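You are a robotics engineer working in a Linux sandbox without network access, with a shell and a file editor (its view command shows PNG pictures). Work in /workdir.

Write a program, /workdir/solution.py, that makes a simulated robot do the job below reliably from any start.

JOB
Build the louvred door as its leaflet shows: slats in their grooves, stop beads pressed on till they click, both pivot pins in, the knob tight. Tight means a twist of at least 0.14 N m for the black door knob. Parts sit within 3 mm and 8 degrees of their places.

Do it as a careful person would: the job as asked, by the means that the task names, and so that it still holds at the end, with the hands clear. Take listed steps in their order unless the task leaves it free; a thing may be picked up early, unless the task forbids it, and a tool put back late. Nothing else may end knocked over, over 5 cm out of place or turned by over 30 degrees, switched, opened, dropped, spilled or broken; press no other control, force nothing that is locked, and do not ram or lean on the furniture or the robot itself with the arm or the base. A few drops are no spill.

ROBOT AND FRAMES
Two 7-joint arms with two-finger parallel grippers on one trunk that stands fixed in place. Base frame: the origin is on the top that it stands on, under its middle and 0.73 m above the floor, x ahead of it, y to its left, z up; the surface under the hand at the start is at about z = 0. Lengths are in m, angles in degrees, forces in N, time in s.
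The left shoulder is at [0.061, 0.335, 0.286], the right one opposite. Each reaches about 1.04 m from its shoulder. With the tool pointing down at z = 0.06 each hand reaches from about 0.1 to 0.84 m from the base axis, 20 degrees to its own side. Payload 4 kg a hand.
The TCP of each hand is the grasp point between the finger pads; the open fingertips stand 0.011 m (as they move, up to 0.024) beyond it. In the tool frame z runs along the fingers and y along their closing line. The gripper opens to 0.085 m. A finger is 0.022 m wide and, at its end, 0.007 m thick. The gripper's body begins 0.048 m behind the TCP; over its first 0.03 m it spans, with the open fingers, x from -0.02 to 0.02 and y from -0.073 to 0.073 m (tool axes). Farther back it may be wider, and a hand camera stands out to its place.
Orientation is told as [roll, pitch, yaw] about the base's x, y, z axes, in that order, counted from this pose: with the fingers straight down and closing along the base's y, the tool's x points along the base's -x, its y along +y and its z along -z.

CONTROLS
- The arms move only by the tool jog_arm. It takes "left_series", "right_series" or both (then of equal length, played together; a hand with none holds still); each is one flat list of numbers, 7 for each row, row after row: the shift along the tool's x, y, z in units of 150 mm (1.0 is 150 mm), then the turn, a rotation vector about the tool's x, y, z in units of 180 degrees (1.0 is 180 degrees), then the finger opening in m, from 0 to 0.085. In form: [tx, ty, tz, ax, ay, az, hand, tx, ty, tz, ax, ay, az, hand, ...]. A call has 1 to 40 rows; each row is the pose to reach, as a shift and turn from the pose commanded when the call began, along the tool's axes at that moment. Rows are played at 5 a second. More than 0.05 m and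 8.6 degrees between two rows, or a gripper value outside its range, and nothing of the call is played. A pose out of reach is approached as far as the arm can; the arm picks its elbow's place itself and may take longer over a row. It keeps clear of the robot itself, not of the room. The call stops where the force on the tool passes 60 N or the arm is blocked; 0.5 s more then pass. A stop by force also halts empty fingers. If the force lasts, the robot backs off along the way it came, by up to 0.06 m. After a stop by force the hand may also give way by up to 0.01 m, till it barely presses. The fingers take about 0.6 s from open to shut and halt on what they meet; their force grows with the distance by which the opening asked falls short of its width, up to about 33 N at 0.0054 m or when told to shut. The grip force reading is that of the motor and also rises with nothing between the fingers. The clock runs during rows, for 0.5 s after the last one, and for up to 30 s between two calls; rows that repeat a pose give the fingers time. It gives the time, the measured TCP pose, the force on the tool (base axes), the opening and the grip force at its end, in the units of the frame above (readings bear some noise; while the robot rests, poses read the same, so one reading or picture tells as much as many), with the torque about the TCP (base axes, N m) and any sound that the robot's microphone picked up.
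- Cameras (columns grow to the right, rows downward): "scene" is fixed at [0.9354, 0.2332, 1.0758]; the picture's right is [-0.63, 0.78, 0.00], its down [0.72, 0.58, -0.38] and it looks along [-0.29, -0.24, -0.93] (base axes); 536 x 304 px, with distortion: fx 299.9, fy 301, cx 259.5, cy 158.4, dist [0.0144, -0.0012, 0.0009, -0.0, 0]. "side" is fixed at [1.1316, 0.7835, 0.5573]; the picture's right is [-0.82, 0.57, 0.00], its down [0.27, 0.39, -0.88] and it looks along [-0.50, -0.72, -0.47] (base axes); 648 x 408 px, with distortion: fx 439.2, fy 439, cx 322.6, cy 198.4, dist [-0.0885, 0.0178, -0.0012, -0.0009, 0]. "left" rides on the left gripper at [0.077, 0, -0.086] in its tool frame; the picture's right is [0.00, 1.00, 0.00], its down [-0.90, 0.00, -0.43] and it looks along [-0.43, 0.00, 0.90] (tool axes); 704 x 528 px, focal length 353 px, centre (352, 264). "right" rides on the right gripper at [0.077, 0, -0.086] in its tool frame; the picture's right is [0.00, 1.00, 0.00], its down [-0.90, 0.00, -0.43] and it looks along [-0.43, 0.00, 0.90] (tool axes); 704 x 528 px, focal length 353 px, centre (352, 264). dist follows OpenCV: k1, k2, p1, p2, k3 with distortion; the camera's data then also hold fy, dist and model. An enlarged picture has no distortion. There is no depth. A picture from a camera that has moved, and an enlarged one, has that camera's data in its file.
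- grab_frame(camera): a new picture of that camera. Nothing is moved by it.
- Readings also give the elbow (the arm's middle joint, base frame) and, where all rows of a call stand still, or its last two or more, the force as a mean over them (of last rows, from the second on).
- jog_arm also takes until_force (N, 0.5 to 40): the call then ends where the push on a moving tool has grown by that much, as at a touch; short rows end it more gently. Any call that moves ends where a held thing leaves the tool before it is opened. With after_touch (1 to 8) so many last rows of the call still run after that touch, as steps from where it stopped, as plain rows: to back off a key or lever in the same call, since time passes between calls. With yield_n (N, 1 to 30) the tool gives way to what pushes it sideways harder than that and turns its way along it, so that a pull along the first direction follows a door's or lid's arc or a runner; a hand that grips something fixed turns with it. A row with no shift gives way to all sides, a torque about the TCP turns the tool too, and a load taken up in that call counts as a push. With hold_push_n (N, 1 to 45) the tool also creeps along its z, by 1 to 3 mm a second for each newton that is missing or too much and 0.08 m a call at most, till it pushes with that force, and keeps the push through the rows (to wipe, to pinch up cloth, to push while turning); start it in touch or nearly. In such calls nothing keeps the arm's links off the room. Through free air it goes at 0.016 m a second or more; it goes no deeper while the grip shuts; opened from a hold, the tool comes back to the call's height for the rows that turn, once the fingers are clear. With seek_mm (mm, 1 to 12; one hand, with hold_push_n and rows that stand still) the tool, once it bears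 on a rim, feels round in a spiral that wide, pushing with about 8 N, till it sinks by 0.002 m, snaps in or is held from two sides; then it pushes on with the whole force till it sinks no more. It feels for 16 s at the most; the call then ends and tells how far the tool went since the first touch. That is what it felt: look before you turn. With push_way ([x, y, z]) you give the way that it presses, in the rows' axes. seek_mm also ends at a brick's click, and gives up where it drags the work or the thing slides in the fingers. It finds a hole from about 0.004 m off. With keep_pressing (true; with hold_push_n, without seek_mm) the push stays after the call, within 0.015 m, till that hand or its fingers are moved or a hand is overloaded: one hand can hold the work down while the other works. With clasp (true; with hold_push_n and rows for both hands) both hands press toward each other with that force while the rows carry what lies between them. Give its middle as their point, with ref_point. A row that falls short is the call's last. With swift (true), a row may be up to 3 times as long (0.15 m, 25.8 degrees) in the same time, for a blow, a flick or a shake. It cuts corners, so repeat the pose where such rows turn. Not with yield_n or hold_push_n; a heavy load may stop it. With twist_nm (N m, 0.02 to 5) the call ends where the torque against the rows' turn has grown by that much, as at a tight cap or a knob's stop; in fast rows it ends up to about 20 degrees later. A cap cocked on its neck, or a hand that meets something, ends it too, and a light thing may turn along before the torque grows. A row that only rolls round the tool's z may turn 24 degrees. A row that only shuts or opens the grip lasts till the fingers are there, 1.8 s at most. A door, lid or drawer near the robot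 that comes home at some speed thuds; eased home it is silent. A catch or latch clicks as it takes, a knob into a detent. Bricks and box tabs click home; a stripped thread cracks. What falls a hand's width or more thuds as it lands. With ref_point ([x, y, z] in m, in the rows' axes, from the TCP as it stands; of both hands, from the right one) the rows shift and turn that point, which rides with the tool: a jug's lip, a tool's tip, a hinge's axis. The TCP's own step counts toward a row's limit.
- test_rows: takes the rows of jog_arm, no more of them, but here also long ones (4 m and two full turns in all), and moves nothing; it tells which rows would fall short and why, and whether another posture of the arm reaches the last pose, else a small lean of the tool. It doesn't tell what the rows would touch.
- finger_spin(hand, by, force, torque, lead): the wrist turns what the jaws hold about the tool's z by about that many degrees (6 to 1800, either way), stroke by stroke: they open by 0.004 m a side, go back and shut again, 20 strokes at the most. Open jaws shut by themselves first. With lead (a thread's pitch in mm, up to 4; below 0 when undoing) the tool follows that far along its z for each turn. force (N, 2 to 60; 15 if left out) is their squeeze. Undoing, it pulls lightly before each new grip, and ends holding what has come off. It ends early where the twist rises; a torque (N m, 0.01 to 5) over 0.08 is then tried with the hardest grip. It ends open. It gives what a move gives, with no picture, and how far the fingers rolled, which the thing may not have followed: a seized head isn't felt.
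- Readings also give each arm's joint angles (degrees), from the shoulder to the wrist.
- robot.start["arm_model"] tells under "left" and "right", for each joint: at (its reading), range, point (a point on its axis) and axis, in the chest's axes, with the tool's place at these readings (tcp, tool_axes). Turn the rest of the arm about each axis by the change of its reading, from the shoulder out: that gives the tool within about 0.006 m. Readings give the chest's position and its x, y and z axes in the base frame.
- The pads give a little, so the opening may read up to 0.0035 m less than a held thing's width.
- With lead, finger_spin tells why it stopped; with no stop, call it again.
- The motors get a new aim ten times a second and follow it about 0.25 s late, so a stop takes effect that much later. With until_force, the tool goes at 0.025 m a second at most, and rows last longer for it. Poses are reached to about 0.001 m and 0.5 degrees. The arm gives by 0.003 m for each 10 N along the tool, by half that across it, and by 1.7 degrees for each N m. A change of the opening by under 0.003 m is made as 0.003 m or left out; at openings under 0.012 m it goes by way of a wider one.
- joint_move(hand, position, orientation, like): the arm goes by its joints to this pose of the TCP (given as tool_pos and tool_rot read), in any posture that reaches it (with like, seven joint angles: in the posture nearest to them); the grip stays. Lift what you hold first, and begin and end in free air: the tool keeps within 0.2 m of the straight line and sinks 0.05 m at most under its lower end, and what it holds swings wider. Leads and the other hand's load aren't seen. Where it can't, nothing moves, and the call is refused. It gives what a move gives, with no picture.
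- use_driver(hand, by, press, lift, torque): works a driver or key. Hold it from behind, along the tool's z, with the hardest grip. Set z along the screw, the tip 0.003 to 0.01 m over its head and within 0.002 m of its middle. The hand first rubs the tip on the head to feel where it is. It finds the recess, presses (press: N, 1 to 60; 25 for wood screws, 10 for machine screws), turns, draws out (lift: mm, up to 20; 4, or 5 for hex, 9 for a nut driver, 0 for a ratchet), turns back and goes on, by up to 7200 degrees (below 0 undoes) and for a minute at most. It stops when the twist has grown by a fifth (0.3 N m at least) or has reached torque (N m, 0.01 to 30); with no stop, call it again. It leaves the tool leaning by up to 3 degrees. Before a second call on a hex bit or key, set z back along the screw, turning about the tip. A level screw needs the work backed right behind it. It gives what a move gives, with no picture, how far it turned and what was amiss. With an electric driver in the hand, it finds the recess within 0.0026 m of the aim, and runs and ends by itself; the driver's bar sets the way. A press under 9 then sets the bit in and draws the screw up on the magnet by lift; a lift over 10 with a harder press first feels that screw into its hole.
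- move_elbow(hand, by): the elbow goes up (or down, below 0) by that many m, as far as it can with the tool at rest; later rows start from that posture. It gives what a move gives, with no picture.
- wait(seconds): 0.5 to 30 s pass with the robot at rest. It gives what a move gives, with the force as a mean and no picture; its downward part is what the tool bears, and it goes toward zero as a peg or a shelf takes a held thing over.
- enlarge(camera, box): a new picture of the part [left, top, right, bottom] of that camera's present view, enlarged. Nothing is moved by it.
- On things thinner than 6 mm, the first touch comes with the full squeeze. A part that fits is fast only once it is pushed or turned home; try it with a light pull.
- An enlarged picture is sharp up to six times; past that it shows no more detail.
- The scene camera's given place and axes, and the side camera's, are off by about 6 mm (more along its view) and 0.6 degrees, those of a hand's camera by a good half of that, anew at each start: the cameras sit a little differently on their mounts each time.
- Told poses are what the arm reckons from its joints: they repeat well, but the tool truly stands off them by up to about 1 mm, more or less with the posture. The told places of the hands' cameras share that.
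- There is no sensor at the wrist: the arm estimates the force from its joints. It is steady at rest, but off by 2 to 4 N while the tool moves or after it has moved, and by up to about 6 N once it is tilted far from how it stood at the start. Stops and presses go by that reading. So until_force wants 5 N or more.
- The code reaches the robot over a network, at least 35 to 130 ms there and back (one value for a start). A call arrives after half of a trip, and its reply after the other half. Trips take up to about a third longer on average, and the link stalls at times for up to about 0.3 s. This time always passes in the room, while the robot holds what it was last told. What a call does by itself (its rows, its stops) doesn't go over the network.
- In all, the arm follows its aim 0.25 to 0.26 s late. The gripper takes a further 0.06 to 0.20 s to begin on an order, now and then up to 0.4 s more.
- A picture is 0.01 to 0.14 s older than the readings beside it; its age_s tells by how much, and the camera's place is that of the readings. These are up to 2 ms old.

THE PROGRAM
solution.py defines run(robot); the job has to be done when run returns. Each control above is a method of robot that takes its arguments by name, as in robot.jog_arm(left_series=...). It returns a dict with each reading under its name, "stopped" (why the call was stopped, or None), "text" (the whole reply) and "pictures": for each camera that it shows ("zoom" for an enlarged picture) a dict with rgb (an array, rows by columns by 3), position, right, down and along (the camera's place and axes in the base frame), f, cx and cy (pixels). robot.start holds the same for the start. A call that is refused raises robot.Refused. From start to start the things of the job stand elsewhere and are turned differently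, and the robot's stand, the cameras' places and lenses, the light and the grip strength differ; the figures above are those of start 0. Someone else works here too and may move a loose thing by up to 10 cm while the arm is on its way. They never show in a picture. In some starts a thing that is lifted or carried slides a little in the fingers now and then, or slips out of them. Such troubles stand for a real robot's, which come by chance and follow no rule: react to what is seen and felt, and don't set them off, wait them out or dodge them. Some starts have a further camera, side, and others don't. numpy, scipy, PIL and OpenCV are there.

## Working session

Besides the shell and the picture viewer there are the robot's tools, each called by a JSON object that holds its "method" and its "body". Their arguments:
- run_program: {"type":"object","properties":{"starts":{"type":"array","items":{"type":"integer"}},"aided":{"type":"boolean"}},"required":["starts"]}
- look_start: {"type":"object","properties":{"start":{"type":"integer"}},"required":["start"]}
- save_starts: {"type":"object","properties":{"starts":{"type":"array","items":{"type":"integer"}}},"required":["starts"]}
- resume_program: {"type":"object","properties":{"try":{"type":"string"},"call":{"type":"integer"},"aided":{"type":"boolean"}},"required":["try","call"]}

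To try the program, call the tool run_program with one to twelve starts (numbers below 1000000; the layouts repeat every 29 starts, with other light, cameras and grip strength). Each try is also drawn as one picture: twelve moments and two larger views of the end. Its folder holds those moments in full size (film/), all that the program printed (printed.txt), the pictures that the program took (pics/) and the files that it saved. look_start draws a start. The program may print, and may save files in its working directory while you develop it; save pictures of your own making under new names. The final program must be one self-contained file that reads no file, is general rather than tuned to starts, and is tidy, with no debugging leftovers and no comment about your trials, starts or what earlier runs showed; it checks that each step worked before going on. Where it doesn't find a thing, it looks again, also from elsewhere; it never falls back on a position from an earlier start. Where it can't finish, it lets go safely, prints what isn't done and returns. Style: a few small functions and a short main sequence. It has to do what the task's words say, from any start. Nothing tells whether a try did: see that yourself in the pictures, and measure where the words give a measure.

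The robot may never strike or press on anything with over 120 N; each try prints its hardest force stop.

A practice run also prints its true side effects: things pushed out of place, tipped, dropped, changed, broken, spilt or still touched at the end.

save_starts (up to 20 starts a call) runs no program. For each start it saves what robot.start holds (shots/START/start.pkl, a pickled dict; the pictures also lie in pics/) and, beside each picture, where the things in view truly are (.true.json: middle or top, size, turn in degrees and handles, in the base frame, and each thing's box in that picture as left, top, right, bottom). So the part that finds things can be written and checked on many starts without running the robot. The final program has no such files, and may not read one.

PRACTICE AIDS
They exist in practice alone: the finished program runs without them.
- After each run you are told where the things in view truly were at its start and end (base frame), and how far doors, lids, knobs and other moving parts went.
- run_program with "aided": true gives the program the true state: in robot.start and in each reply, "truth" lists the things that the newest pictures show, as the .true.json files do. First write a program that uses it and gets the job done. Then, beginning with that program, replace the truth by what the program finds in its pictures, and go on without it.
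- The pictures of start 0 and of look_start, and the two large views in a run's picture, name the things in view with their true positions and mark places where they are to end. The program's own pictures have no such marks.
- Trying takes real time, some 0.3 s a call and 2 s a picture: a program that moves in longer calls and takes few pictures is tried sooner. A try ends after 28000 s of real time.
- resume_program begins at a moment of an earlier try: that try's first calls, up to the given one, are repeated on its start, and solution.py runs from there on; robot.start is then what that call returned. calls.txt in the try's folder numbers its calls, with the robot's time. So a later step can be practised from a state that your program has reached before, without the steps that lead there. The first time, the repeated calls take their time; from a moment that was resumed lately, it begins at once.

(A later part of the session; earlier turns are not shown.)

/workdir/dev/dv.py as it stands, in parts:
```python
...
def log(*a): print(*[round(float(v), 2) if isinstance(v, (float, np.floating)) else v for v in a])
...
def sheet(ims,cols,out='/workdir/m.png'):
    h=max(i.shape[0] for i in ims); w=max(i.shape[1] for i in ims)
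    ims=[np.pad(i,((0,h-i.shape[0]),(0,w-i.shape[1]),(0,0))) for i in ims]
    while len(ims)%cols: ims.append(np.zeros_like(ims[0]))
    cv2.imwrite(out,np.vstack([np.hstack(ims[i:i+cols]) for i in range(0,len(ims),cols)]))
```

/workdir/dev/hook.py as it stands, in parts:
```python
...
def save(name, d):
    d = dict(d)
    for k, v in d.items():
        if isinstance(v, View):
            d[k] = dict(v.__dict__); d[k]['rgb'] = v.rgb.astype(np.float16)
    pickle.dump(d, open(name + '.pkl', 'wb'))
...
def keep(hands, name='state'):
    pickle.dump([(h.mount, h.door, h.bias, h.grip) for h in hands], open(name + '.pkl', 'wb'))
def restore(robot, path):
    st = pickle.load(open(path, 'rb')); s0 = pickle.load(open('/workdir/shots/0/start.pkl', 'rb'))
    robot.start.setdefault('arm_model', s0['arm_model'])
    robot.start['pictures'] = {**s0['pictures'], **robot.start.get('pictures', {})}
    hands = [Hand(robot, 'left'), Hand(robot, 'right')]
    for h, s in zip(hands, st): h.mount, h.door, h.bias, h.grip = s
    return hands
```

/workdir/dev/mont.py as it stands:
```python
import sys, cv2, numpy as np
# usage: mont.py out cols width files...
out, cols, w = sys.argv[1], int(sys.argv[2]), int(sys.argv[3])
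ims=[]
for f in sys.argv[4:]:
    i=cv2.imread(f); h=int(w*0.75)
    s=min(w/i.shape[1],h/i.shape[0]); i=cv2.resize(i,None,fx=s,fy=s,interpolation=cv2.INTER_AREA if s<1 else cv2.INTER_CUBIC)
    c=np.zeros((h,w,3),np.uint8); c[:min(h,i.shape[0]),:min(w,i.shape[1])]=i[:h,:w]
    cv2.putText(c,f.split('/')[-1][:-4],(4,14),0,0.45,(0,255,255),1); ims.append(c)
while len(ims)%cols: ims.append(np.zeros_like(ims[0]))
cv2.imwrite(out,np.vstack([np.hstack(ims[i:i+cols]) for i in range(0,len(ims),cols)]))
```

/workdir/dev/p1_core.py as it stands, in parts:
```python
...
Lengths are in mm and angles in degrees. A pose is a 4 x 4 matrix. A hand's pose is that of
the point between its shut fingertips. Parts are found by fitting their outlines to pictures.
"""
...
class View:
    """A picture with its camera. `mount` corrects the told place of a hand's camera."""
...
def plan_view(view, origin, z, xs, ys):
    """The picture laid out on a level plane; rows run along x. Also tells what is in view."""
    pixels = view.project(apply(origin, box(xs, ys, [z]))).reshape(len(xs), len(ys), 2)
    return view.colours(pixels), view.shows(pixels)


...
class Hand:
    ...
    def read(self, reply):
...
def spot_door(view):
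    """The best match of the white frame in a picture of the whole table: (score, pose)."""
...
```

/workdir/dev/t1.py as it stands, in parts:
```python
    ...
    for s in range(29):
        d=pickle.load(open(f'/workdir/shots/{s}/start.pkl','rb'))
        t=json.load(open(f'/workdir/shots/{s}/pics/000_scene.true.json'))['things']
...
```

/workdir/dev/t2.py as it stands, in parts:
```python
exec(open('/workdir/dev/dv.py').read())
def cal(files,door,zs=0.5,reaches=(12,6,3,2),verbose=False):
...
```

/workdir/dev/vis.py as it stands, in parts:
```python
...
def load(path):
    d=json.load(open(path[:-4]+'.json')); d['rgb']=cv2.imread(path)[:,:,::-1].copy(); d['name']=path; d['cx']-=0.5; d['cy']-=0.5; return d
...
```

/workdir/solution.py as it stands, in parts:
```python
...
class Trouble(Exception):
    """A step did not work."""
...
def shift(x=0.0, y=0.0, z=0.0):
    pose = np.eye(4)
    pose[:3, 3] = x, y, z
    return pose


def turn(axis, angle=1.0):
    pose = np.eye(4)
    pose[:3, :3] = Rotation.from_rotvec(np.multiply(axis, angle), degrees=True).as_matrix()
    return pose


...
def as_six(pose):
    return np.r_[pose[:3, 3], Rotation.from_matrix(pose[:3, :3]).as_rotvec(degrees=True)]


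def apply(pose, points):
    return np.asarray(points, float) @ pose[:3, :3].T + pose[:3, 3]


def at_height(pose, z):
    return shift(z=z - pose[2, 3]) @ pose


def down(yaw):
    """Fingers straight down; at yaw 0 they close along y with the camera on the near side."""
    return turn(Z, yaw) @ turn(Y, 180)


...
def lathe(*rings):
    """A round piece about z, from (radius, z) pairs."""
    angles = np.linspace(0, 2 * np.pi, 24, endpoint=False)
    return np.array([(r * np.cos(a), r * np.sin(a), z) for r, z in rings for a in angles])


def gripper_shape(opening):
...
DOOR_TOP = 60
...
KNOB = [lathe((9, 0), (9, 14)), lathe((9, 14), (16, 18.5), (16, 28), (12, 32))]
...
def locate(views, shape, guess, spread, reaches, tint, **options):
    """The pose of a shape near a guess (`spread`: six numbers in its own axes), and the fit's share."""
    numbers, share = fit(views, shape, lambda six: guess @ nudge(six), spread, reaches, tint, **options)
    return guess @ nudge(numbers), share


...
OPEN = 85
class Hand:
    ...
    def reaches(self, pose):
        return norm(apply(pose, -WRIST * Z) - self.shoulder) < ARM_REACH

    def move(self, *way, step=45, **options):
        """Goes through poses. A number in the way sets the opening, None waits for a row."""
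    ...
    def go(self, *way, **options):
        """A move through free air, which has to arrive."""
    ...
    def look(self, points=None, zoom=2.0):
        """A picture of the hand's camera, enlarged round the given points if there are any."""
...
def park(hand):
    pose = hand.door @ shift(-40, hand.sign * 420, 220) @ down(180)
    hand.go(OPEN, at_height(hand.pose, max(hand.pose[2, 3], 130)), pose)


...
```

View /workdir/start0/pics/000_scene.png

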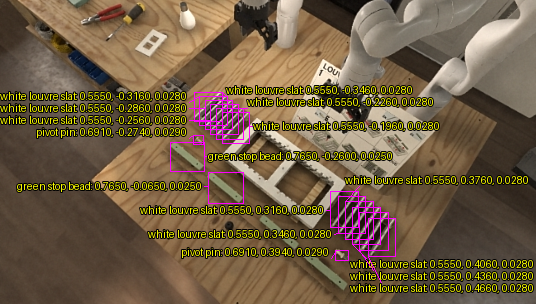

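```bash
cd /workdir; ls runs/008_start0 runs/008_start0/pics runs/008_start0/film; cat runs/008_start0/printed.txt | head -200; tail -30 runs/008_start0/calls.txt; nproc; free -g
```

```text
runs/008_start0:
bead_left125.pkl
bead_left320.pkl
bead_right125.pkl
bead_right320.pkl
calls.txt
film
film.png
pics
pin0_left.pkl
pin0_right.pkl
pin1_left.pkl
pin1_right.pkl
printed.txt
solution.py
state.pkl

runs/008_start0/film:
00_0s.png
01_27s.png
02_49s.png
03_71s.png
04_96s.png
05_126s.png
06_152s.png
07_190s.png
08_235s.png
09_292s.png
10_364s.png
11_428s.png

runs/008_start0/pics:
207_left.json
207_left.png
211_left.json
211_left.png
226_left.json
226_left.png
231_left.json
231_left.png
236_left.json
236_left.png
251_left.json
251_left.png
258_right.json
258_right.png
262_right.json
262_right.png
274_right.json
274_right.png
279_right.json
279_right.png
284_right.json
284_right.png
295_right.json
295_right.png
302_left.json
302_left.png
306_left.json
306_left.png
317_left.json
317_left.png
331_left.json
331_left.png
334_right.json
334_right.png
338_right.json
338_right.png
349_right.json
349_right.png
362_right.json
362_right.png
lean [-185.29 -764.86  -19.05    3.89    0.05   -0.32]
bead [ 0.31 -0.95  0.98 -0.   -0.   -0.1 ] 1.0
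grip 24.3
door [-0.54  0.5   0.74  0.01 -0.   -0.06] 0.71
held [-1.    0.13  0.99  0.12  0.05  0.16] 1.0 24.3
8 [0.43 0.29 7.13 0.39 0.1  0.06] [1.8 0.4 1.7]
6 [-0.57 -0.39  6.43 -0.31  0.1  -0.54] [ 2.2 -1.7  0.7]
4 [ 0.59  0.14  4.25 -0.01 -0.3  -0.04] [ 1.5 -1.1  1.5]
2 [0.84 0.41 2.13 0.39 0.1  0.46] [3.3 0.6 1.9]
0 [ 0.28 -0.16  0.24 -0.31 -0.   -0.04] [ 5.2 -0.9  4. ]
-2 [ 0.51  0.15 -0.37 -0.01  0.2  -0.04] [4.2 0.  7.4]
   ! left 242.0 None ['heard: snap'] [ 6.6 -0.5 10.2]
-4 [ 0.61 -0.35 -1.37 -0.01  0.2  -0.04] [ 6.6 -0.5 10.2]
-6 [ 0.65 -0.35 -1.47 -0.01  0.1  -0.04] [ 3.6  1.  19.3]
-8 [ 0.66 -0.32 -1.46  0.09 -0.2  -0.04] [ 1.4  2.2 33. ]
press [  -0.06    0.14    6.07 -126.81  127.39    0.15] [-7.8  4.5 36.3]
lean [-380.6  -763.56  -19.65    1.89    0.04   -0.26]
bead [ 2.08 -1.28  0.76 -0.01 -0.   -0.01] 1.0
grip 24.3
door [-0.49 -0.83  0.94  0.01  0.   -0.02] 0.76
held [-0.35 -0.14 -0.36  0.15  0.73  0.01] 1.0 24.3
8 [ 0.5   0.27  6.85 -0.12 -0.    0.11] [ 2.3 -2.1  3.4]
6 [-0.4  -0.73  7.35 -0.12 -0.    0.11] [ 3.3 -1.3  2.7]
4 [ 0.01  0.77  2.95 -0.12 -0.    0.11] [ 1.8 -1.8  1.2]
2 [ 0.16  0.77  2.57  0.18 -0.41 -0.39] [ 2.1 -1.9  0.9]
0 [ 0.57 -0.32  1.26  0.18  0.1   0.11] [ 2.2 -1.   3.9]
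-2 [ 0.41 -0.36  0.36  0.08 -0.    0.01] [ 2.4 -1.2  7.9]
-4 [ 0.51 -0.45  0.26  0.08 -0.    0.11] [ 1.  -0.6 13.5]
   ! left 272.1 None ['heard: snap'] [-1.5  1.2 19.9]
-6 [ 0.82  0.11 -0.94 -0.02 -0.    0.01] [-1.5  1.2 19.9]
-8 [ 0.69 -0.14 -2.95 -0.42 -0.2   0.01] [-1.1  1.4 26.9]
-10 [ 0.69 -0.2  -3.04 -0.32 -0.2   0.01] [-3.6  2.3 37.1]
press [   1.      0.24    4.76 -126.96  127.05   -0.3 ] [-5.6  4.9 22.2]
lean [-68.82 766.2  -18.89 -10.01   0.     0.03]
bead [-0.09  2.33  0.08 -0.03 -0.01  0.01] 1.0
grip 25.3
door [-1.39  0.06  0.56 -0.01 -0.01  0.04] 0.51
held [-0.67  0.13 -0.27 -0.37  2.28 -0.11] 0.92 25.3
8 [ 0.09  0.47  7.74 -0.01 -0.31 -0.03] [-0.5  0.  -0.2]
6 [ 0.61  0.5   7.48  0.09  0.49 -0.03] [0.2 0.1 1.8]
4 [ 0.33 -0.03  5.45 -0.01 -0.41 -0.03] [-0.5 -0.2  6. ]
2 [ 0.29 -0.03  5.42 -0.01 -0.01 -0.03] [-1.6 -1.4 11.7]
0 [ 0.46  0.    5.23  0.09 -0.21 -0.03] [-4.2 -3.1 20.4]
-2 [ 0.73  0.34  2.65  0.19 -0.41 -0.03] [-6.6 -5.  29.8]
-4 [ 0.81  0.44  2.31 -0.11  0.19  0.07] [-7.  -6.6 41.1]
   ! right 316.3 stopped in row 14 (right hand): the force on the tool changed by as much as was asked; the commanded pose now lies on the row's line, as far along as the tool got ["stopped in row 14 (right hand): the force on the tool changed by as much as was asked; the commanded pose now lies on the row's line, as far along as the tool got"] [-0.2 -0.3  2.1]
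press [  0.57   0.02  14.81 127.03 127.45  -0.12] [-0.2 -0.3  2.1]
lean [-263.64  764.92  -19.53   -2.02   -0.01   -0.01]
bead [ 0.39  2.61 -0.07  0.03 -0.    0.03] 1.0
grip 24.0
door [-0.22  0.64 -0.59  0.   -0.    0.05] 0.55
held [-0.08 -0.11 -0.67 -0.16 -0.18  0.04] 1.0 24.0
8 [ 0.1   0.06  8.47 -0.07 -0.5  -0.11] [ 0.7 -0.2  0.5]
6 [ 0.24 -0.14  8.36 -0.07  0.2  -0.11] [ 0.2 -0.8  4.6]
4 [ 0.24 -0.14  8.36 -0.07  0.2  -0.11] [-2.2 -2.1 10. ]
2 [ 0.64  0.34  8.27  0.13 -0.6   0.19] [-4.1 -3.  17.7]
0 [ 0.88  0.34  6.16  0.43  0.1  -0.01] [-6.9 -5.  26.4]
-2 [ 0.99  1.57  0.06  0.23 -0.2  -0.01] [-5.3 -1.8 26.5]
-4 [ 1.03  1.53  0.07  0.13 -0.3  -0.01] [-5.4 -1.9 30.7]
   ! right 345.3 None ['heard: snap'] [-10.1  -5.5  26.1]
press [  0.43   0.07   8.53 127.04 127.14   0.43] [-10.1  -5.5  26.1]
pin [ 2.32  0.4   0.61 -0.09 -0.17  0.  ] 1.0
grip 17.6
door [ 1.42 -0.06 -2.   -0.01 -0.01  0.04] 0.75
held [ 0.16  1.62 -2.54  5.08 -0.06 -0.  ] 0.63 17.6
-24 [  0.31   0.03 -24.29  -0.19   0.19  -0.01] [1.7 0.8 1.1]
-21 [ -0.21   0.73 -20.9   -0.19   0.19  -0.01] [1.1 1.8 0.4]
-18 [ -0.03   1.   -20.76   0.31  -0.21  -0.31] [-0.2  4.5  2.3]
-15 [  0.71   1.2  -19.09   0.41   0.09   0.09] [-0.4  8.7  6. ]
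-12 [-0.35  0.22 -7.3  -0.19 -0.01  0.09] [1.9 4.4 5.3]
-9 [-0.33  0.31 -7.03 -0.09 -0.11  0.19] [1.2 1.3 5.4]
10 [-10.58   0.96   1.48  -0.09   0.25  -0.02] [1.3 1.  1.7]
7 [-7.45 -0.09 -0.32  0.31 -0.15 -0.02] [2.1 2.9 1.7]
4 [-2.85  0.33  0.59 -0.39 -0.15 -0.02] [1.9 1.1 1. ]
2 [-2.4  -0.8  -0.81  0.41 -0.05 -0.12] [1.8 1.2 1.3]
0 [ 0.12 -0.08  0.79 -0.09  0.25 -0.02] [2.2 0.5 2.8]
-2 [ 0.91  0.01 -0.71 -0.29 -0.25 -0.12] [2.4 3.3 3.3]
-4 [ 1.   -0.25 -0.41  0.31 -0.05  0.08] [0.9 7.5 3.8]
-6 [ 0.98 -0.17 -0.61 -0.1  -0.55 -0.42] [ 1.  12.1  4.4]
-8 [ 2.74 -1.13 -0.41  0.31 -0.65 -0.22] [ 1.1 16.7  5.8]
pin [-0.23 -1.04  0.44  0.01 -0.12 -0.  ] 0.95
grip 17.6
door [ 1.63 -1.01 -0.85  0.   -0.01 -0.42] 0.77
held [-0.44 -0.58  4.25 -0.3   0.06 -0.  ] 0.5 17.6
-24 [  0.42  -0.15 -24.6    0.01  -0.04  -0.09] [ 0.  -0.2 -0.1]
-21 [  0.11  -0.35 -20.8    0.     0.06  -0.09] [ 0.1 -1.8  1.3]
-18 [  0.4   -0.54 -19.83  -0.1    0.05  -0.09] [-0.6 -4.   3.1]
-15 [  0.15  -0.66 -13.27   0.11  -0.04  -0.09] [ 0.  -2.4  4. ]
-12 [ -0.44  -0.76 -12.14   0.21   0.06   0.51] [-0.1 -2.4  4.1]
-9 [  0.41  -0.84 -10.46  -0.19   0.06   0.01] [-0.4 -3.3  5.9]
10 [-10.65   0.09  -1.01  -0.27  -0.1    0.34] [-0.7 -4.   0.3]
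7 [-8.01  0.75 -0.41  0.03  0.2  -0.16] [-1.1 -5.6  1.4]
4 [-5.52  0.7  -0.11  0.33 -0.3   0.04] [-0.2 -5.3  2.5]
2 [ 1.81 -1.77  1.39 -0.07  0.3  -0.36] [-0.5 -2.   0.9]
0 [-0.37  0.54 -0.71 -0.07  0.3   0.24] [ 0.  -0.2 -0.5]
-2 [ 1.63  0.73  0.19 -0.07 -0.4   0.24] [ 0.1 -0.2 -0.6]
-4 [ 2.56 -0.   -0.01  0.23 -0.1  -0.16] [ 1.2 -2.7  0.1]
-6 [ 2.71  0.22 -0.01 -0.07 -0.2  -0.06] [ 0.6 -7.3  1. ]
-8 [ 2.75  0.86 -0.21 -0.17 -0.6   0.24] [  0.9 -12.3   1.3]
292 393.9 s jog_arm
293 393.9 s grab_frame
294 395.4 s jog_arm
295 396.5 s jog_arm
296 398.3 s jog_arm
297 398.4 s grab_frame
298 399.8 s jog_arm
299 400.8 s jog_arm
300 401.8 s jog_arm
301 402.9 s jog_arm
302 403.7 s jog_arm
303 404.7 s jog_arm
304 406.3 s jog_arm
305 407.4 s jog_arm
306 408.2 s jog_arm
307 408.3 s grab_frame
308 410.8 s jog_arm
309 412.8 s jog_arm
310 413.8 s jog_arm
311 414.9 s jog_arm
312 416.1 s jog_arm
313 417.1 s jog_arm
314 418.1 s jog_arm
315 419.1 s jog_arm
316 420.1 s jog_arm
317 421.2 s jog_arm
318 422.1 s jog_arm
319 423.5 s jog_arm
320 423.6 s grab_frame
321 427.8 s jog_arm
2
               total        used        free      shared  buff/cache   available
Mem:               3           0           3           0           0           3
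Swap:              0           0           0
```

View /workdir/runs/008_start0/film.png

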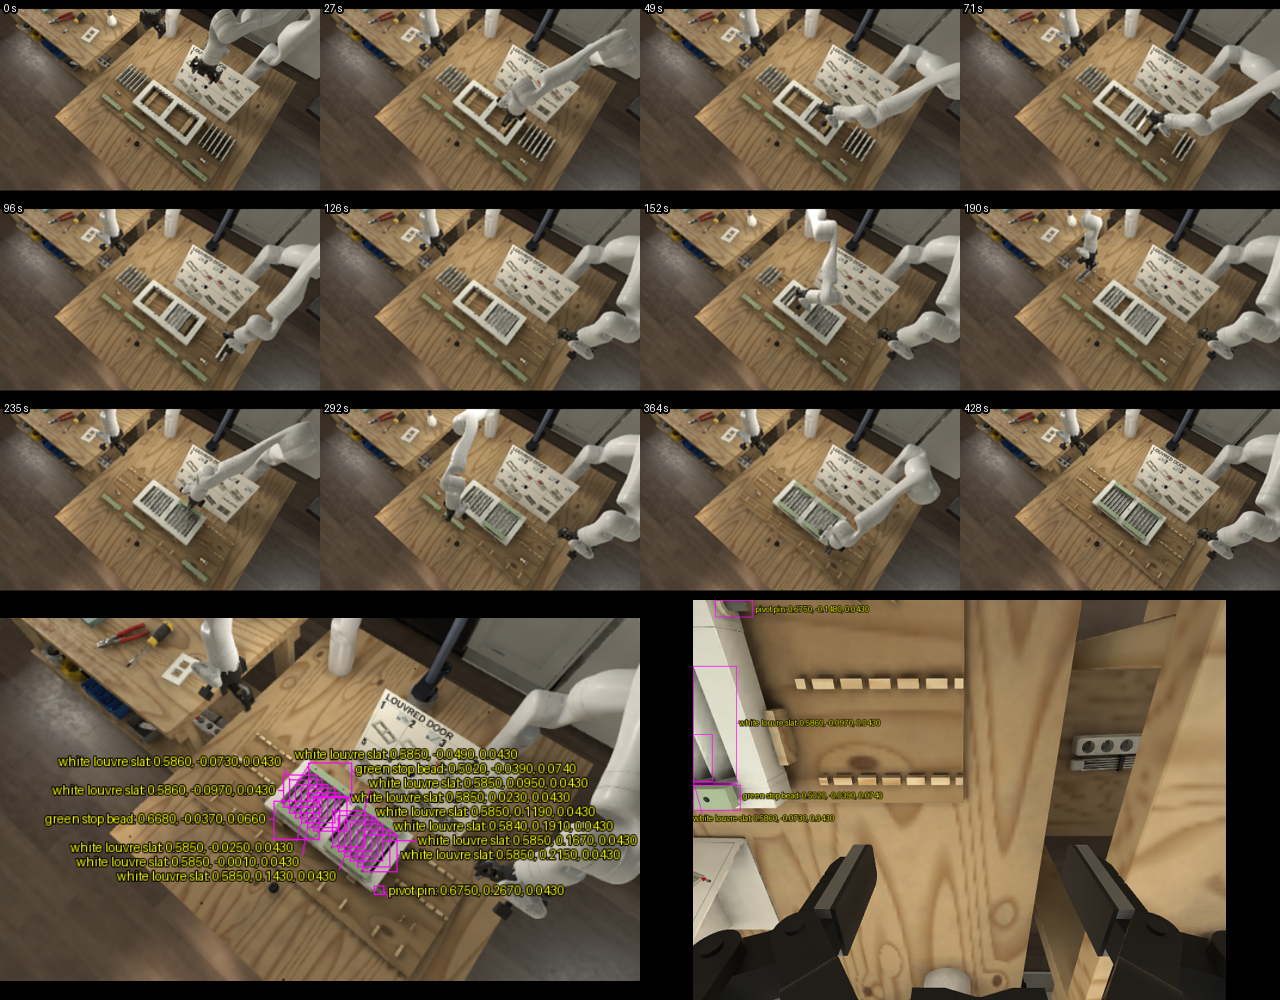

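```bash
cd /workdir; python dev/mont.py m.png 3 600 runs/008_start0/pics/{207,211,226,258,262,274}_*.png; ls runs/003_start0/pics runs/004_start0/pics runs/005_start0/pics | grep png | tr '\n' ' '
```

```text
000_left.png 000_right.png 000_scene.png 000_side.png 002_zoom.png 005_right.png 007_right.png 008_zoom.png 009_zoom.png 010_zoom.png 011_zoom.png 000_left.png 000_right.png 000_scene.png 000_side.png 002_zoom.png 003_zoom.png 004_zoom.png 005_zoom.png 006_zoom.png 007_zoom.png 008_zoom.png 009_zoom.png 010_zoom.png 011_zoom.png 015_right.png 018_right.png 000_left.png 000_right.png 000_scene.png 000_side.png 006_left.png 010_left.png 011_zoom.png 012_zoom.png 013_zoom.png 018_left.png 023_left.png 024_zoom.png 025_zoom.png 026_zoom.png 027_zoom.png 032_left.png 037_left.png 041_left.png 042_zoom.png 047_left.png 048_zoom.png 049_zoom.png 054_left.png 059_left.png 060_zoom.png 065_left.png 066_zoom.png 067_zoom.png 069_left.png 070_zoom.png 071_scene.png 
```

View /workdir/m.png

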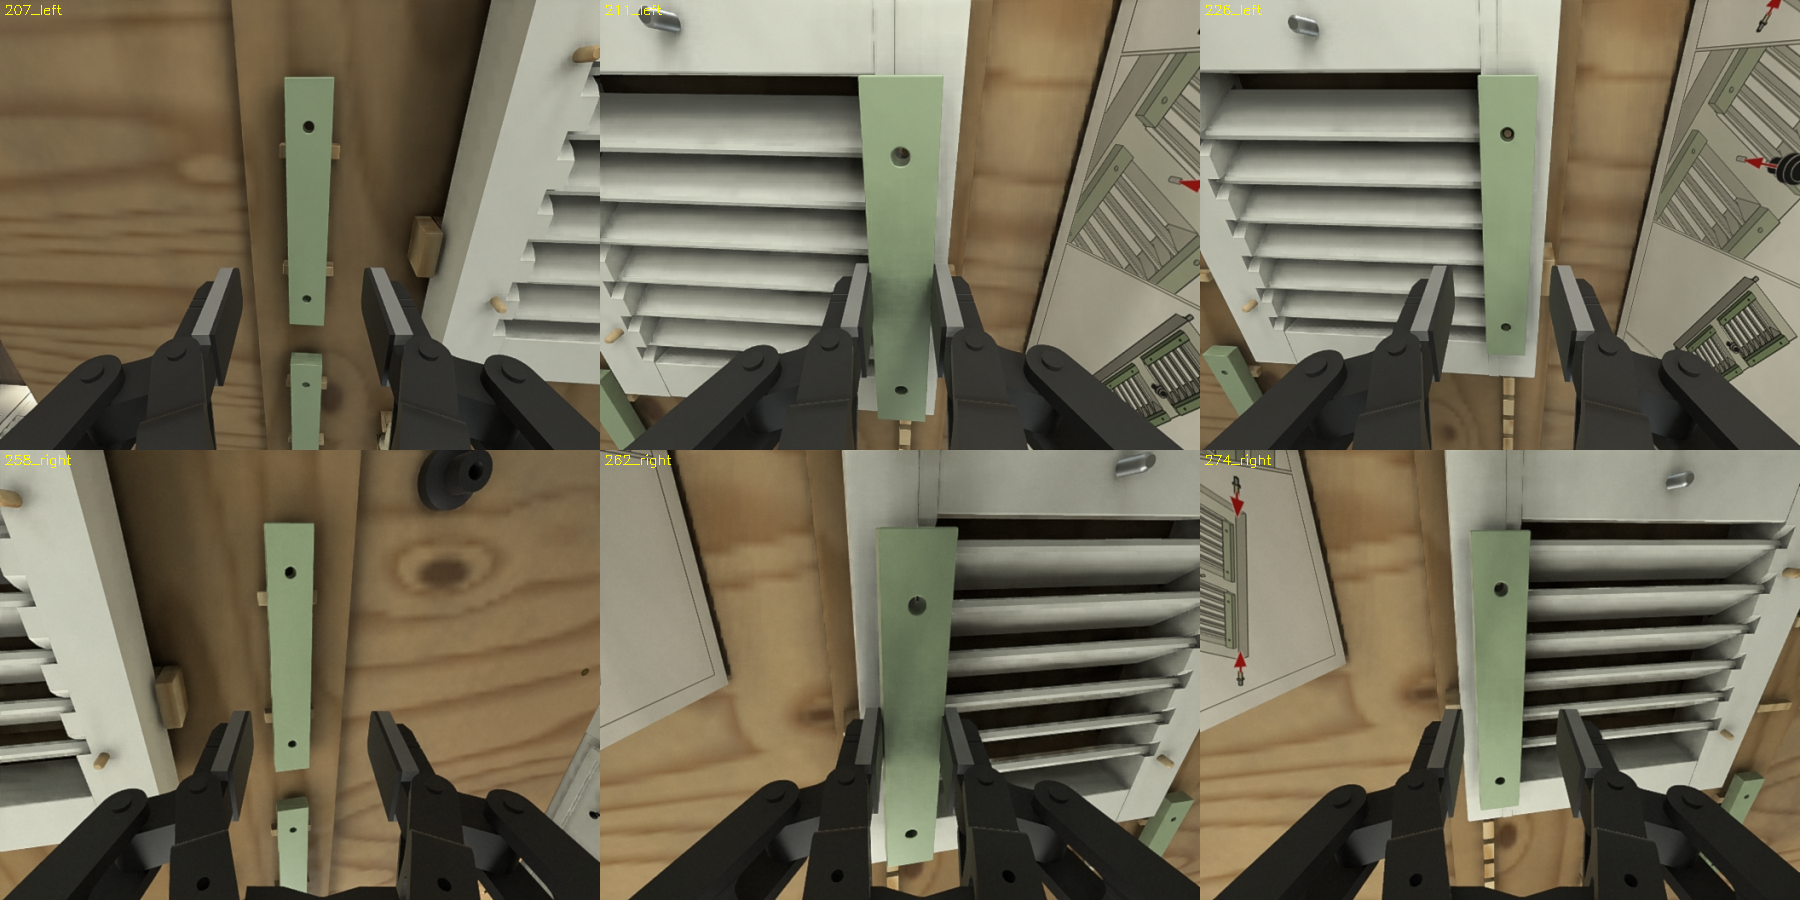

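```bash
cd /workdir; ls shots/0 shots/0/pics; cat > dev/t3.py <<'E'
exec(open('/workdir/dev/dv.py').read())
ims=[]
for s in range(29):
    st=pickle.load(open(f'/workdir/shots/{s}/start.pkl','rb'))
    v=View(st['pictures']['scene'])
    sc,door=spot_door(v)
    xs,ys=np.arange(200,1100,2.),np.arange(-650,650,2.)
    rgb,vis=plan_view(v,np.eye(4),20,xs,ys)
    lum=np.log(rgb[...,0]+10)
    core=cv2.GaussianBlur(lum,(0,0),3)
    ring=cv2.morphologyEx(core,cv2.MORPH_CLOSE,cv2.getStructuringElement(cv2.MORPH_ELLIPSE,(25,25)))
    score=(ring-core)*cv2.erode(vis.astype(np.uint8),np.ones((21,21)))
    im=np.clip(rgb,0,255).astype(np.uint8)[:,:,::-1].copy()
    out=[]
    for n in range(3):
        i,j=np.unravel_index(score.argmax(),score.shape)
        out.append((xs[i]-round(door[0,3]),ys[j]-round(door[1,3]),round(float(score[i,j]),2)))
        cv2.circle(im,(int(j),int(i)),16,[(0,0,255),(0,255,0),(255,0,0)][n],2)
        cv2.circle(score,(int(j),int(i)),25,0,-1)
    print(s,door[:2,3].round(),[tuple(map(float,o)) for o in out], 'side' in st['pictures'])
    cv2.putText(im,str(s),(5,40),0,1.2,(0,255,255),2)
    ims.append(cv2.resize(im,None,fx=.6,fy=.6,interpolation=cv2.INTER_AREA))
sheet(ims,5)
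E
python dev/t3.py
```

```text
shots/0:
pics
start.pkl

shots/0/pics:
000_left.json
000_left.png
000_left.true.json
000_right.json
000_right.png
000_right.true.json
000_scene.json
000_scene.png
000_scene.true.json
000_side.json
000_side.png
000_side.true.json
0 [594.  64.] [(-66.0, -168.0, 1.22), (-296.0, 84.0, 1.09), (-62.0, 162.0, 1.07)] True
1 [538.  24.] [(-62.0, -166.0, 1.38), (-62.0, 164.0, 1.31), (-230.0, 222.0, 1.17)] True
2 [590.  16.] [(-62.0, -166.0, 1.38), (-240.0, 202.0, 1.27), (-58.0, 166.0, 1.18)] True
3 [590. -40.] [(-64.0, -164.0, 1.28), (-60.0, 164.0, 1.15), (-308.0, -2.0, 1.06)] True
4 [538. 112.] [(-60.0, -164.0, 1.21), (-62.0, 166.0, 1.12), (-322.0, -76.0, 1.03)] True
5 [586. -36.] [(-60.0, 166.0, 1.28), (-64.0, -164.0, 1.19), (-322.0, 24.0, 1.05)] True
6 [634. -32.] [(-58.0, -164.0, 1.2), (-434.0, 270.0, 1.07), (-60.0, 170.0, 0.99)] True
7 [538. 120.] [(-62.0, -164.0, 1.44), (-318.0, -80.0, 1.16), (-62.0, 164.0, 1.14)] True
8 [590.   8.] [(-62.0, -162.0, 1.33), (-64.0, 168.0, 1.25), (-314.0, -40.0, 1.21)] True
9 [482. -88.] [(-62.0, -162.0, 1.28), (-64.0, 164.0, 1.13), (-230.0, -496.0, 0.9)] True
10 [590. -96.] [(-64.0, -166.0, 1.31), (-320.0, 40.0, 1.16), (-62.0, 166.0, 1.16)] True
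11 [590. 104.] [(-62.0, -162.0, 1.24), (-60.0, 168.0, 1.05), (-294.0, 168.0, 1.02)] True
12 [642.   4.] [(-386.0, -384.0, 1.06), (-390.0, -232.0, 0.97), (-60.0, -158.0, 0.91)] True
13 [554. -32.] [(-62.0, -164.0, 1.25), (-354.0, 116.0, 1.16), (-62.0, 162.0, 1.16)] True
14 [542.  40.] [(-66.0, -164.0, 1.18), (-62.0, 166.0, 1.14), (-308.0, 70.0, 1.04)] True
15 [538.  52.] [(-62.0, -164.0, 1.31), (-294.0, 166.0, 1.28), (-62.0, 168.0, 1.27)] True
16 [638.   4.] [(-64.0, -156.0, 1.22), (-300.0, 6.0, 1.09), (-60.0, 168.0, 0.92)] True
17 [582. -40.] [(-62.0, 164.0, 1.23), (-64.0, -164.0, 1.22), (-272.0, 62.0, 1.12)] True
18 [582.  12.] [(-332.0, -400.0, 1.06), (-62.0, -162.0, 1.06), (-60.0, 166.0, 1.02)] True
19 [570.   8.] [(-60.0, -166.0, 1.26), (-60.0, 168.0, 1.13), (-370.0, 58.0, 1.06)] True
20 [582.  12.] [(-60.0, -164.0, 1.45), (-62.0, 168.0, 1.33), (-314.0, -12.0, 1.18)] True
21 [598. -36.] [(-120.0, 36.0, 1.14), (-118.0, 178.0, 1.13), (-80.0, 114.0, 1.07)] True
22 [602.   0.] [(-62.0, -162.0, 1.03), (-62.0, 166.0, 1.02), (276.0, -110.0, 0.99)] True
23 [594. 104.] [(-62.0, -166.0, 1.51), (-64.0, 162.0, 1.35), (-220.0, 238.0, 1.25)] True
24 [538.   8.] [(-62.0, -166.0, 1.38), (-294.0, -18.0, 1.35), (-172.0, -470.0, 1.12)] True
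25 [582.  16.] [(-62.0, -160.0, 1.12), (-58.0, 170.0, 1.0), (-318.0, -52.0, 0.98)] True
26 [570.   4.] [(-64.0, -164.0, 1.24), (-62.0, 170.0, 1.15), (-326.0, 90.0, 0.97)] True
27 [578.  44.] [(-62.0, -164.0, 1.23), (-58.0, 168.0, 1.19), (-310.0, -52.0, 1.06)] True
28 [546.   8.] [(-62.0, -158.0, 1.47), (-292.0, -36.0, 1.21), (-316.0, 296.0, 1.13)] True
```

View /workdir/m.png

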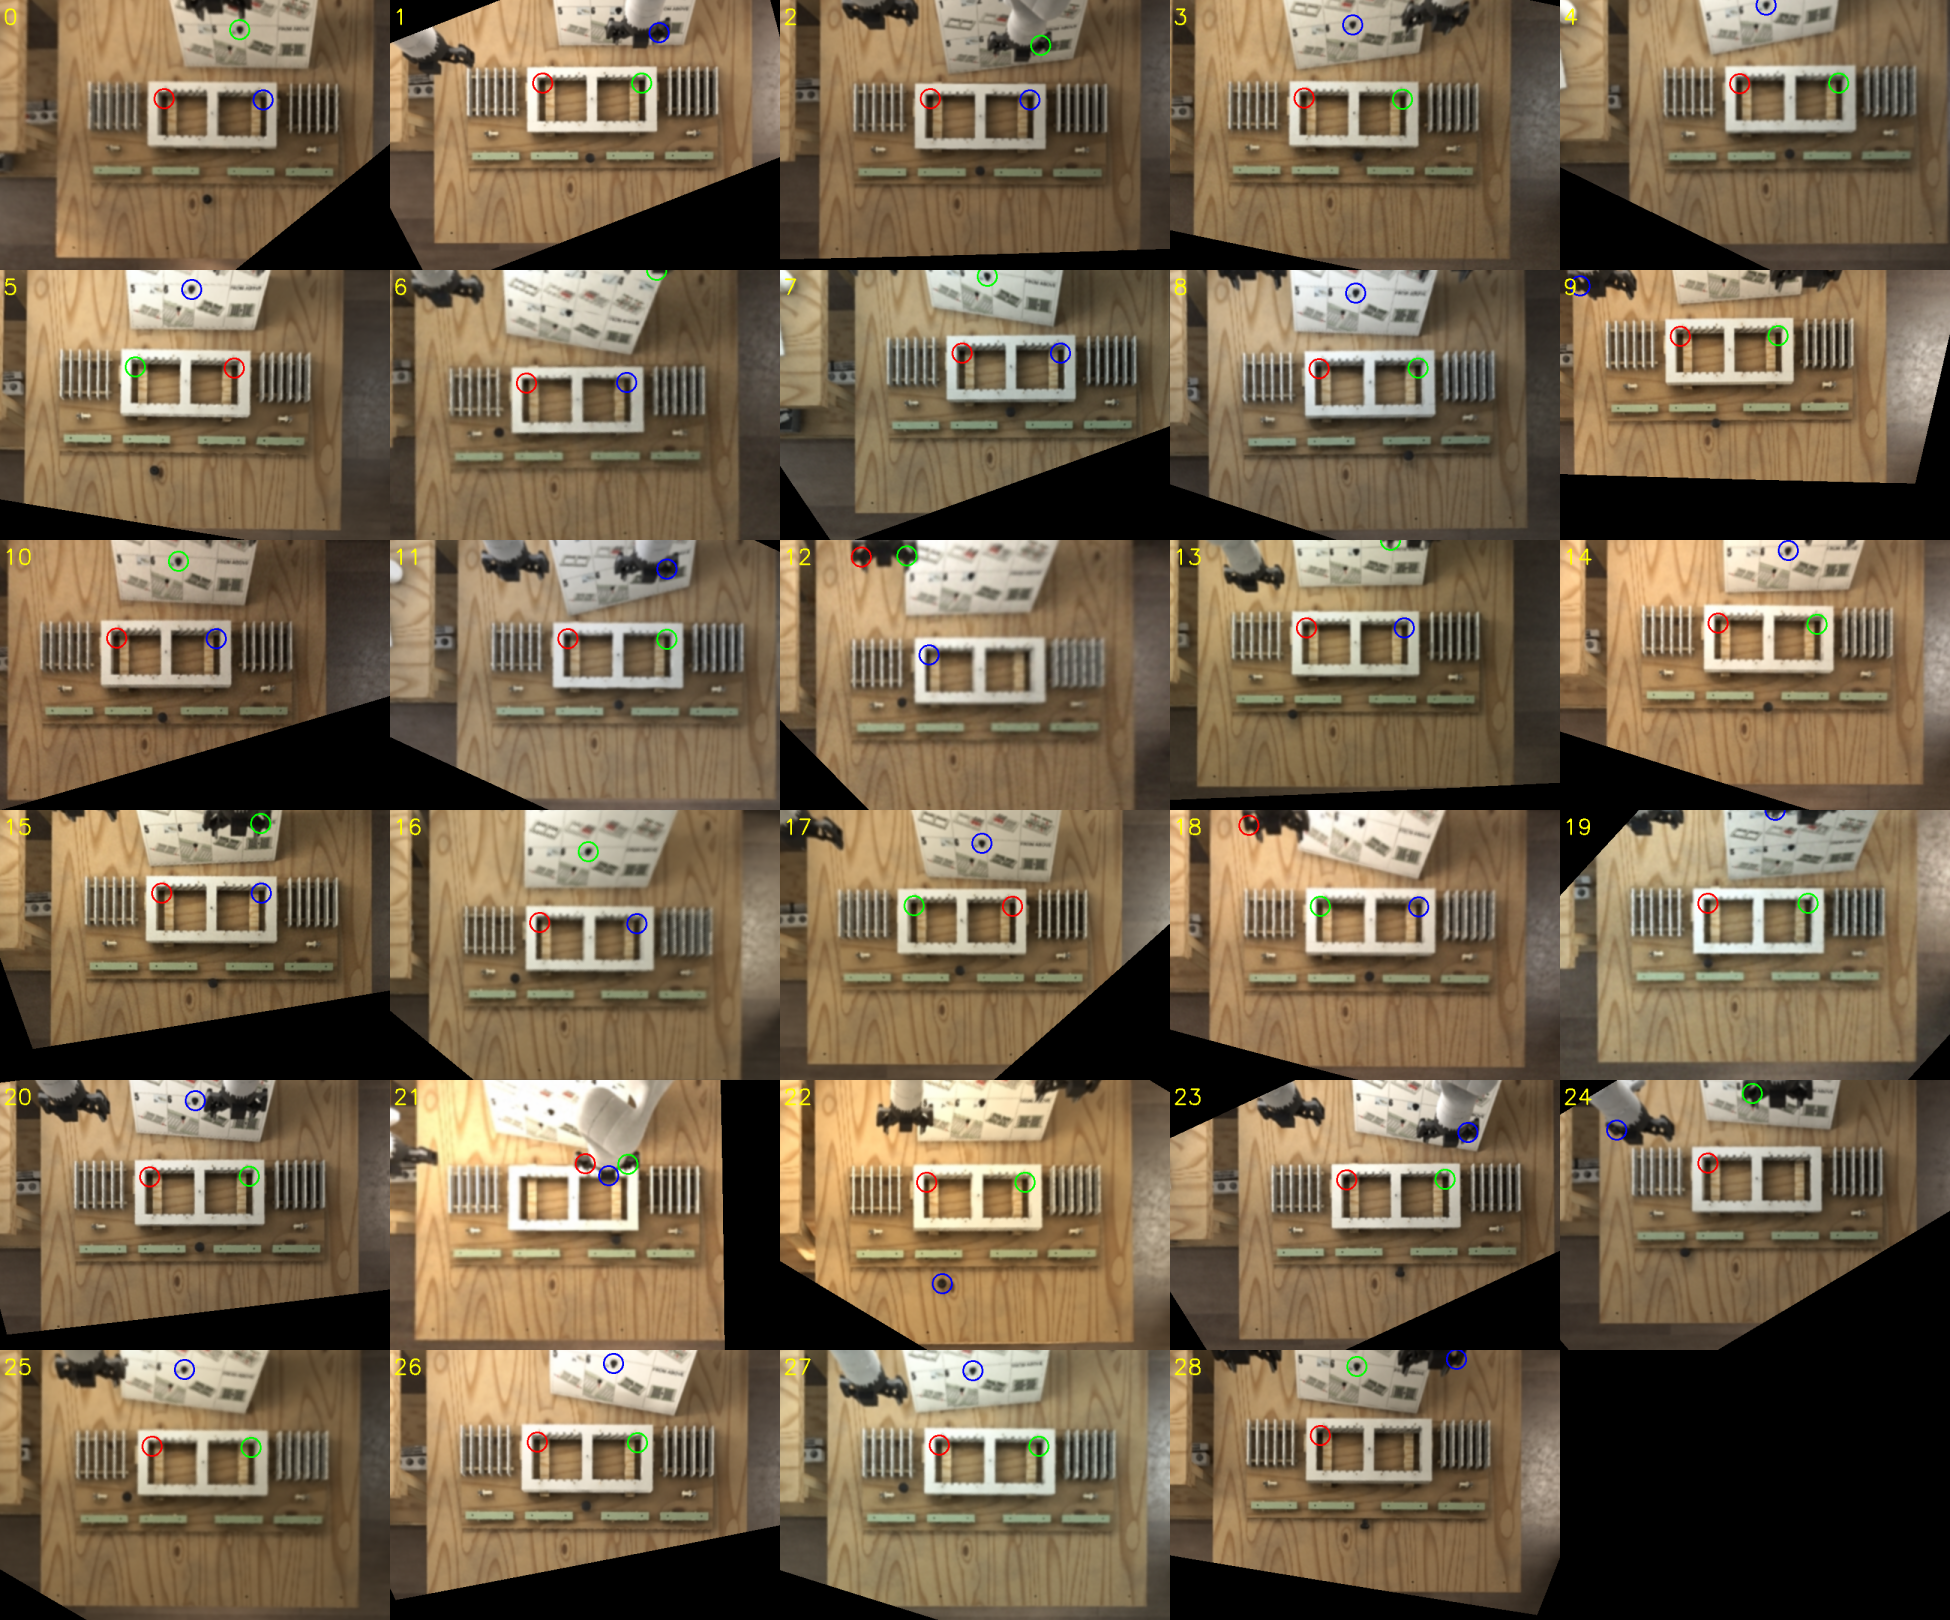

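```bash
cd /workdir
cat > dev/p4_knob.py <<'E'


# ---------------------------------------------------------------- choosing a grip

# What stands on the table, as boxes in the door's axes: x from, x to, |y| from, |y| to, top.
FIXTURES = np.array([(-900, 900, -1, 900, 0), (-135, 215, -1, 440, 12), (-112, 112, -1, 216, 72),
                     (-110, 50, 240, 425, 45), (165, 195, 45, 400, 31), (95, 117, 308, 360, 38)], float)


def clearance(hand, pose, opening):
    """How far the fingers stay from the fixtures."""
    corners = np.array(gripper_shape(opening))
    mixes = (corners[:, :, None] + corners[:, None]) / 2
    x, y, z = apply(inv(hand.door) @ pose, mixes.reshape(-1, 1, 3)).T
    x0, x1, y0, y1, top = FIXTURES.T[..., None]
    return np.max([x0 - x, x - x1, y0 - abs(y), abs(y) - y1, z - top], axis=0).min()


def best_grip(hand, grips, opening):
    """The first of the grips that is within reach and has room; else the one with the most room."""
    grips = [grip for grip in grips if hand.reaches(shift(z=50) @ grip)]
    if not grips:
        raise Trouble(f"a part is out of the {hand.side} arm's reach")
    return max(grips, key=lambda grip: min(clearance(hand, grip, opening), 6))


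def survey(hand):
    """A picture of the hand's half of the table from high above."""
    pose = hand.door @ shift(90, hand.sign * 170, 250) @ turn(Y, -25) @ down(180)
    hand.go(OPEN, at_height(hand.pose, max(hand.pose[2, 3], 130)), pose, None)
    return hand.look()


# ---------------------------------------------------------------- knob

STEM_UP, STEM_DOWN = shift(z=32) @ turn(X, 180), np.eye(4)


def dark_spots(view, door):
    """Where something black lies beside the door, the likeliest place first."""
    xs, ys = np.arange(-160, 440, 2.0), np.arange(-600, 600, 2.0)
    rgb, seen = plan_view(view, door, 22, xs, ys)
    level = cv2.GaussianBlur(np.log(rgb[..., 0] + 10), (0, 0), 3)
    around = cv2.morphologyEx(level, cv2.MORPH_CLOSE, cv2.getStructuringElement(cv2.MORPH_ELLIPSE, (29, 29)))
    score = (around - level) * cv2.erode(np.uint8(seen), np.ones((9, 9)))
    score[np.ix_(abs(xs) < 108, abs(ys) < 213)] = 0
    for _ in range(4):
        i, j = np.unravel_index(score.argmax(), score.shape)
        log('spot', xs[i], ys[j], score[i, j])
        cv2.circle(score, (int(j), int(i)), 18, 0, -1)
        yield door @ shift(xs[i], ys[j], 6)


def sight_knob(view, guess):
    return locate([view], KNOB, guess, (8, 8, 6, 0.1, 0.1, 0.01), (16, 10, 5, 2), darkness, spacing=3)


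def fetch_knob(hand):
    view = survey(hand)
    save('survey', dict(view=view, door=hand.door))
    for spot in dark_spots(view, hand.door):
        knob, share = sight_knob(view, spot @ STEM_UP)
        log('knob', as_six(inv(hand.door) @ knob), share)
        if share > 0.7:
            break
    def plan(knob):
        return best_grip(hand, [shift(*knob[:3, 3]) @ shift(z=-10 + lean / 8) @ turn(Z, yaw) @ turn(Y, -lean) @ down(180)
                                for lean in range(0, 45, 4) for yaw in sorted(range(-90, 91, 15), key=abs)], 34)
    grip = plan(knob)
    hand.go(50, grip @ shift(z=-55), None)
    view = hand.look()
    save('knob_near', dict(view=view, door=hand.door, knob=knob))
    knob, share = sight_knob(view, knob)
    log('knob', as_six(inv(hand.door) @ knob), share)
    grip = plan(knob)
    hand.go(34, grip @ shift(z=-25), grip, None, step=15)
    hand.move(0)
    held = inv(hand.pose) @ knob
    log('grip', hand.opening, as_six(held))
    hand.go(shift(z=120) @ hand.pose, None)
    view = hand.look()
    found, share = locate([view], KNOB, hand.pose @ held, (2, 2, 2, 4, 4, 0.01), (10, 5, 2), darkness, spacing=3)
    save('knob_held', dict(view=view, pose=hand.pose, held=held))
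    log('held', as_six(inv(hand.pose @ held) @ found), share)
    return held


def hand_over(giver, taker, held):
    s = giver.sign
    middle = shift(giver.door[0, 3] - 40, 0, 300)
    offer = middle @ turn(X, -s * 90) @ turn(Y, -np.degrees(np.arccos(min(held[2, 2], 1)))) @ down(180)
    take = offer @ held
    take = shift(*apply(take, 15 * Z)) @ turn(X, s * 90) @ down(-s * 90)
    taker.go(54, at_height(taker.pose, 300), take @ shift(z=-120))
    giver.go(at_height(giver.pose, 300), offer)
    taker.go(take @ shift(z=-45), None)
    view = taker.look()
    save('knob_offer', dict(view=view, knob=giver.pose @ held))
    giver.look()
    taker.go(take, None, step=15)
    taker.move(0)
    log('taken', taker.opening, taker.force)
    knob = giver.pose @ held
    giver.move(40, None, None)
    held = inv(taker.pose) @ knob
    giver.go(shift(0, s * 60, 0) @ giver.pose, step=20)
    log('held', as_six(held))
    return held


def stand_knob(hand, held):
    place = hand.door @ shift(-30, hand.sign * 320, 12)
    grip = place @ shift(z=15) @ down(180)
    hand.go(at_height(grip, 200), shift(z=12) @ grip, None)
    view = hand.look()
    found, share = locate([view], KNOB, hand.pose @ held, (2, 2, 2, 4, 4, 0.01), (10, 5, 2), darkness, spacing=3)
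    save('knob_held2', dict(view=view, pose=hand.pose, held=held))
    log('held', as_six(inv(hand.pose @ held) @ found), share, as_six(inv(place) @ found))
    hand.move(shift(z=-5) @ grip, step=3, until_force=6)
    log('down', as_six(inv(grip) @ hand.pose), hand.force)
    hand.move(44, None, None)
    hand.go(shift(z=45) @ grip, None)
    view = hand.look()
    knob, share = sight_knob(view, place)
    save('knob_stood', dict(view=view, knob=knob))
    log('stood', as_six(inv(place) @ knob), share)
    return knob


STUD = [lathe((3, 60), (3, 72))]


def screw_knob(hand, knob):
    grip = shift(*knob[:3, 3]) @ shift(z=13) @ down(180)
    hand.go(shift(z=20) @ grip, grip, None, step=15)
    hand.move(0)
    held = inv(hand.pose) @ knob
    log('grip', hand.opening, as_six(held))
    home = lambda: shift(*apply(hand.door, DOOR_TOP * Z))
    hand.go(at_height(hand.pose, 110), home() @ shift(z=25) @ inv(held), None)
    view = hand.look()
    save('knob_ready', dict(view=view, pose=hand.pose, held=held, door=hand.door))
    found, share = locate([view], KNOB, hand.pose @ held, (2, 2, 2, 4, 4, 0.01), (10, 5, 2), darkness, spacing=3)
    log('held', as_six(inv(hand.pose @ held) @ found), share)
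    stud, share = locate([view], STUD, hand.door, (2, 2, 0.5, 0.01, 0.01, 0.01), (10, 5, 2), darkness, spacing=3)
    log('stud', as_six(inv(hand.door) @ stud), share)
    hand.go(home() @ shift(z=16) @ inv(held), step=5)
    hand.move(home() @ shift(z=-2) @ inv(held), step=2, until_force=6)
    log('on', as_six(inv(home()) @ hand.pose @ held), hand.force)
    hand.look()
    for n in range(6):
        r = hand.read(hand.robot.finger_spin(hand=hand.side, by=720, force=20, torque=0.25, lead=1.0))
        log(r['text'])
        log('spun', as_six(inv(home()) @ hand.pose @ held), hand.force)
        hand.look()
        if r['stopped']: break
    hand.go(50, None, shift(z=40) @ hand.pose, None)
    hand.look()
E
cat > dev/run_c.py <<'E'


def run(robot):
    left, right = hands = restore(robot, '/workdir/runs/008_start0/state.pkl')
    held = fetch_knob(left)
    held = hand_over(left, right, held)
    park(left)
    knob = stand_knob(right, held)
    screw_knob(right, knob)
    park(right)
    keep(hands)
E
cat dev/p[1-9]_*.py dev/hook.py dev/run_c.py > solution.py; python -c "import solution"
```

```text
(no output)
```

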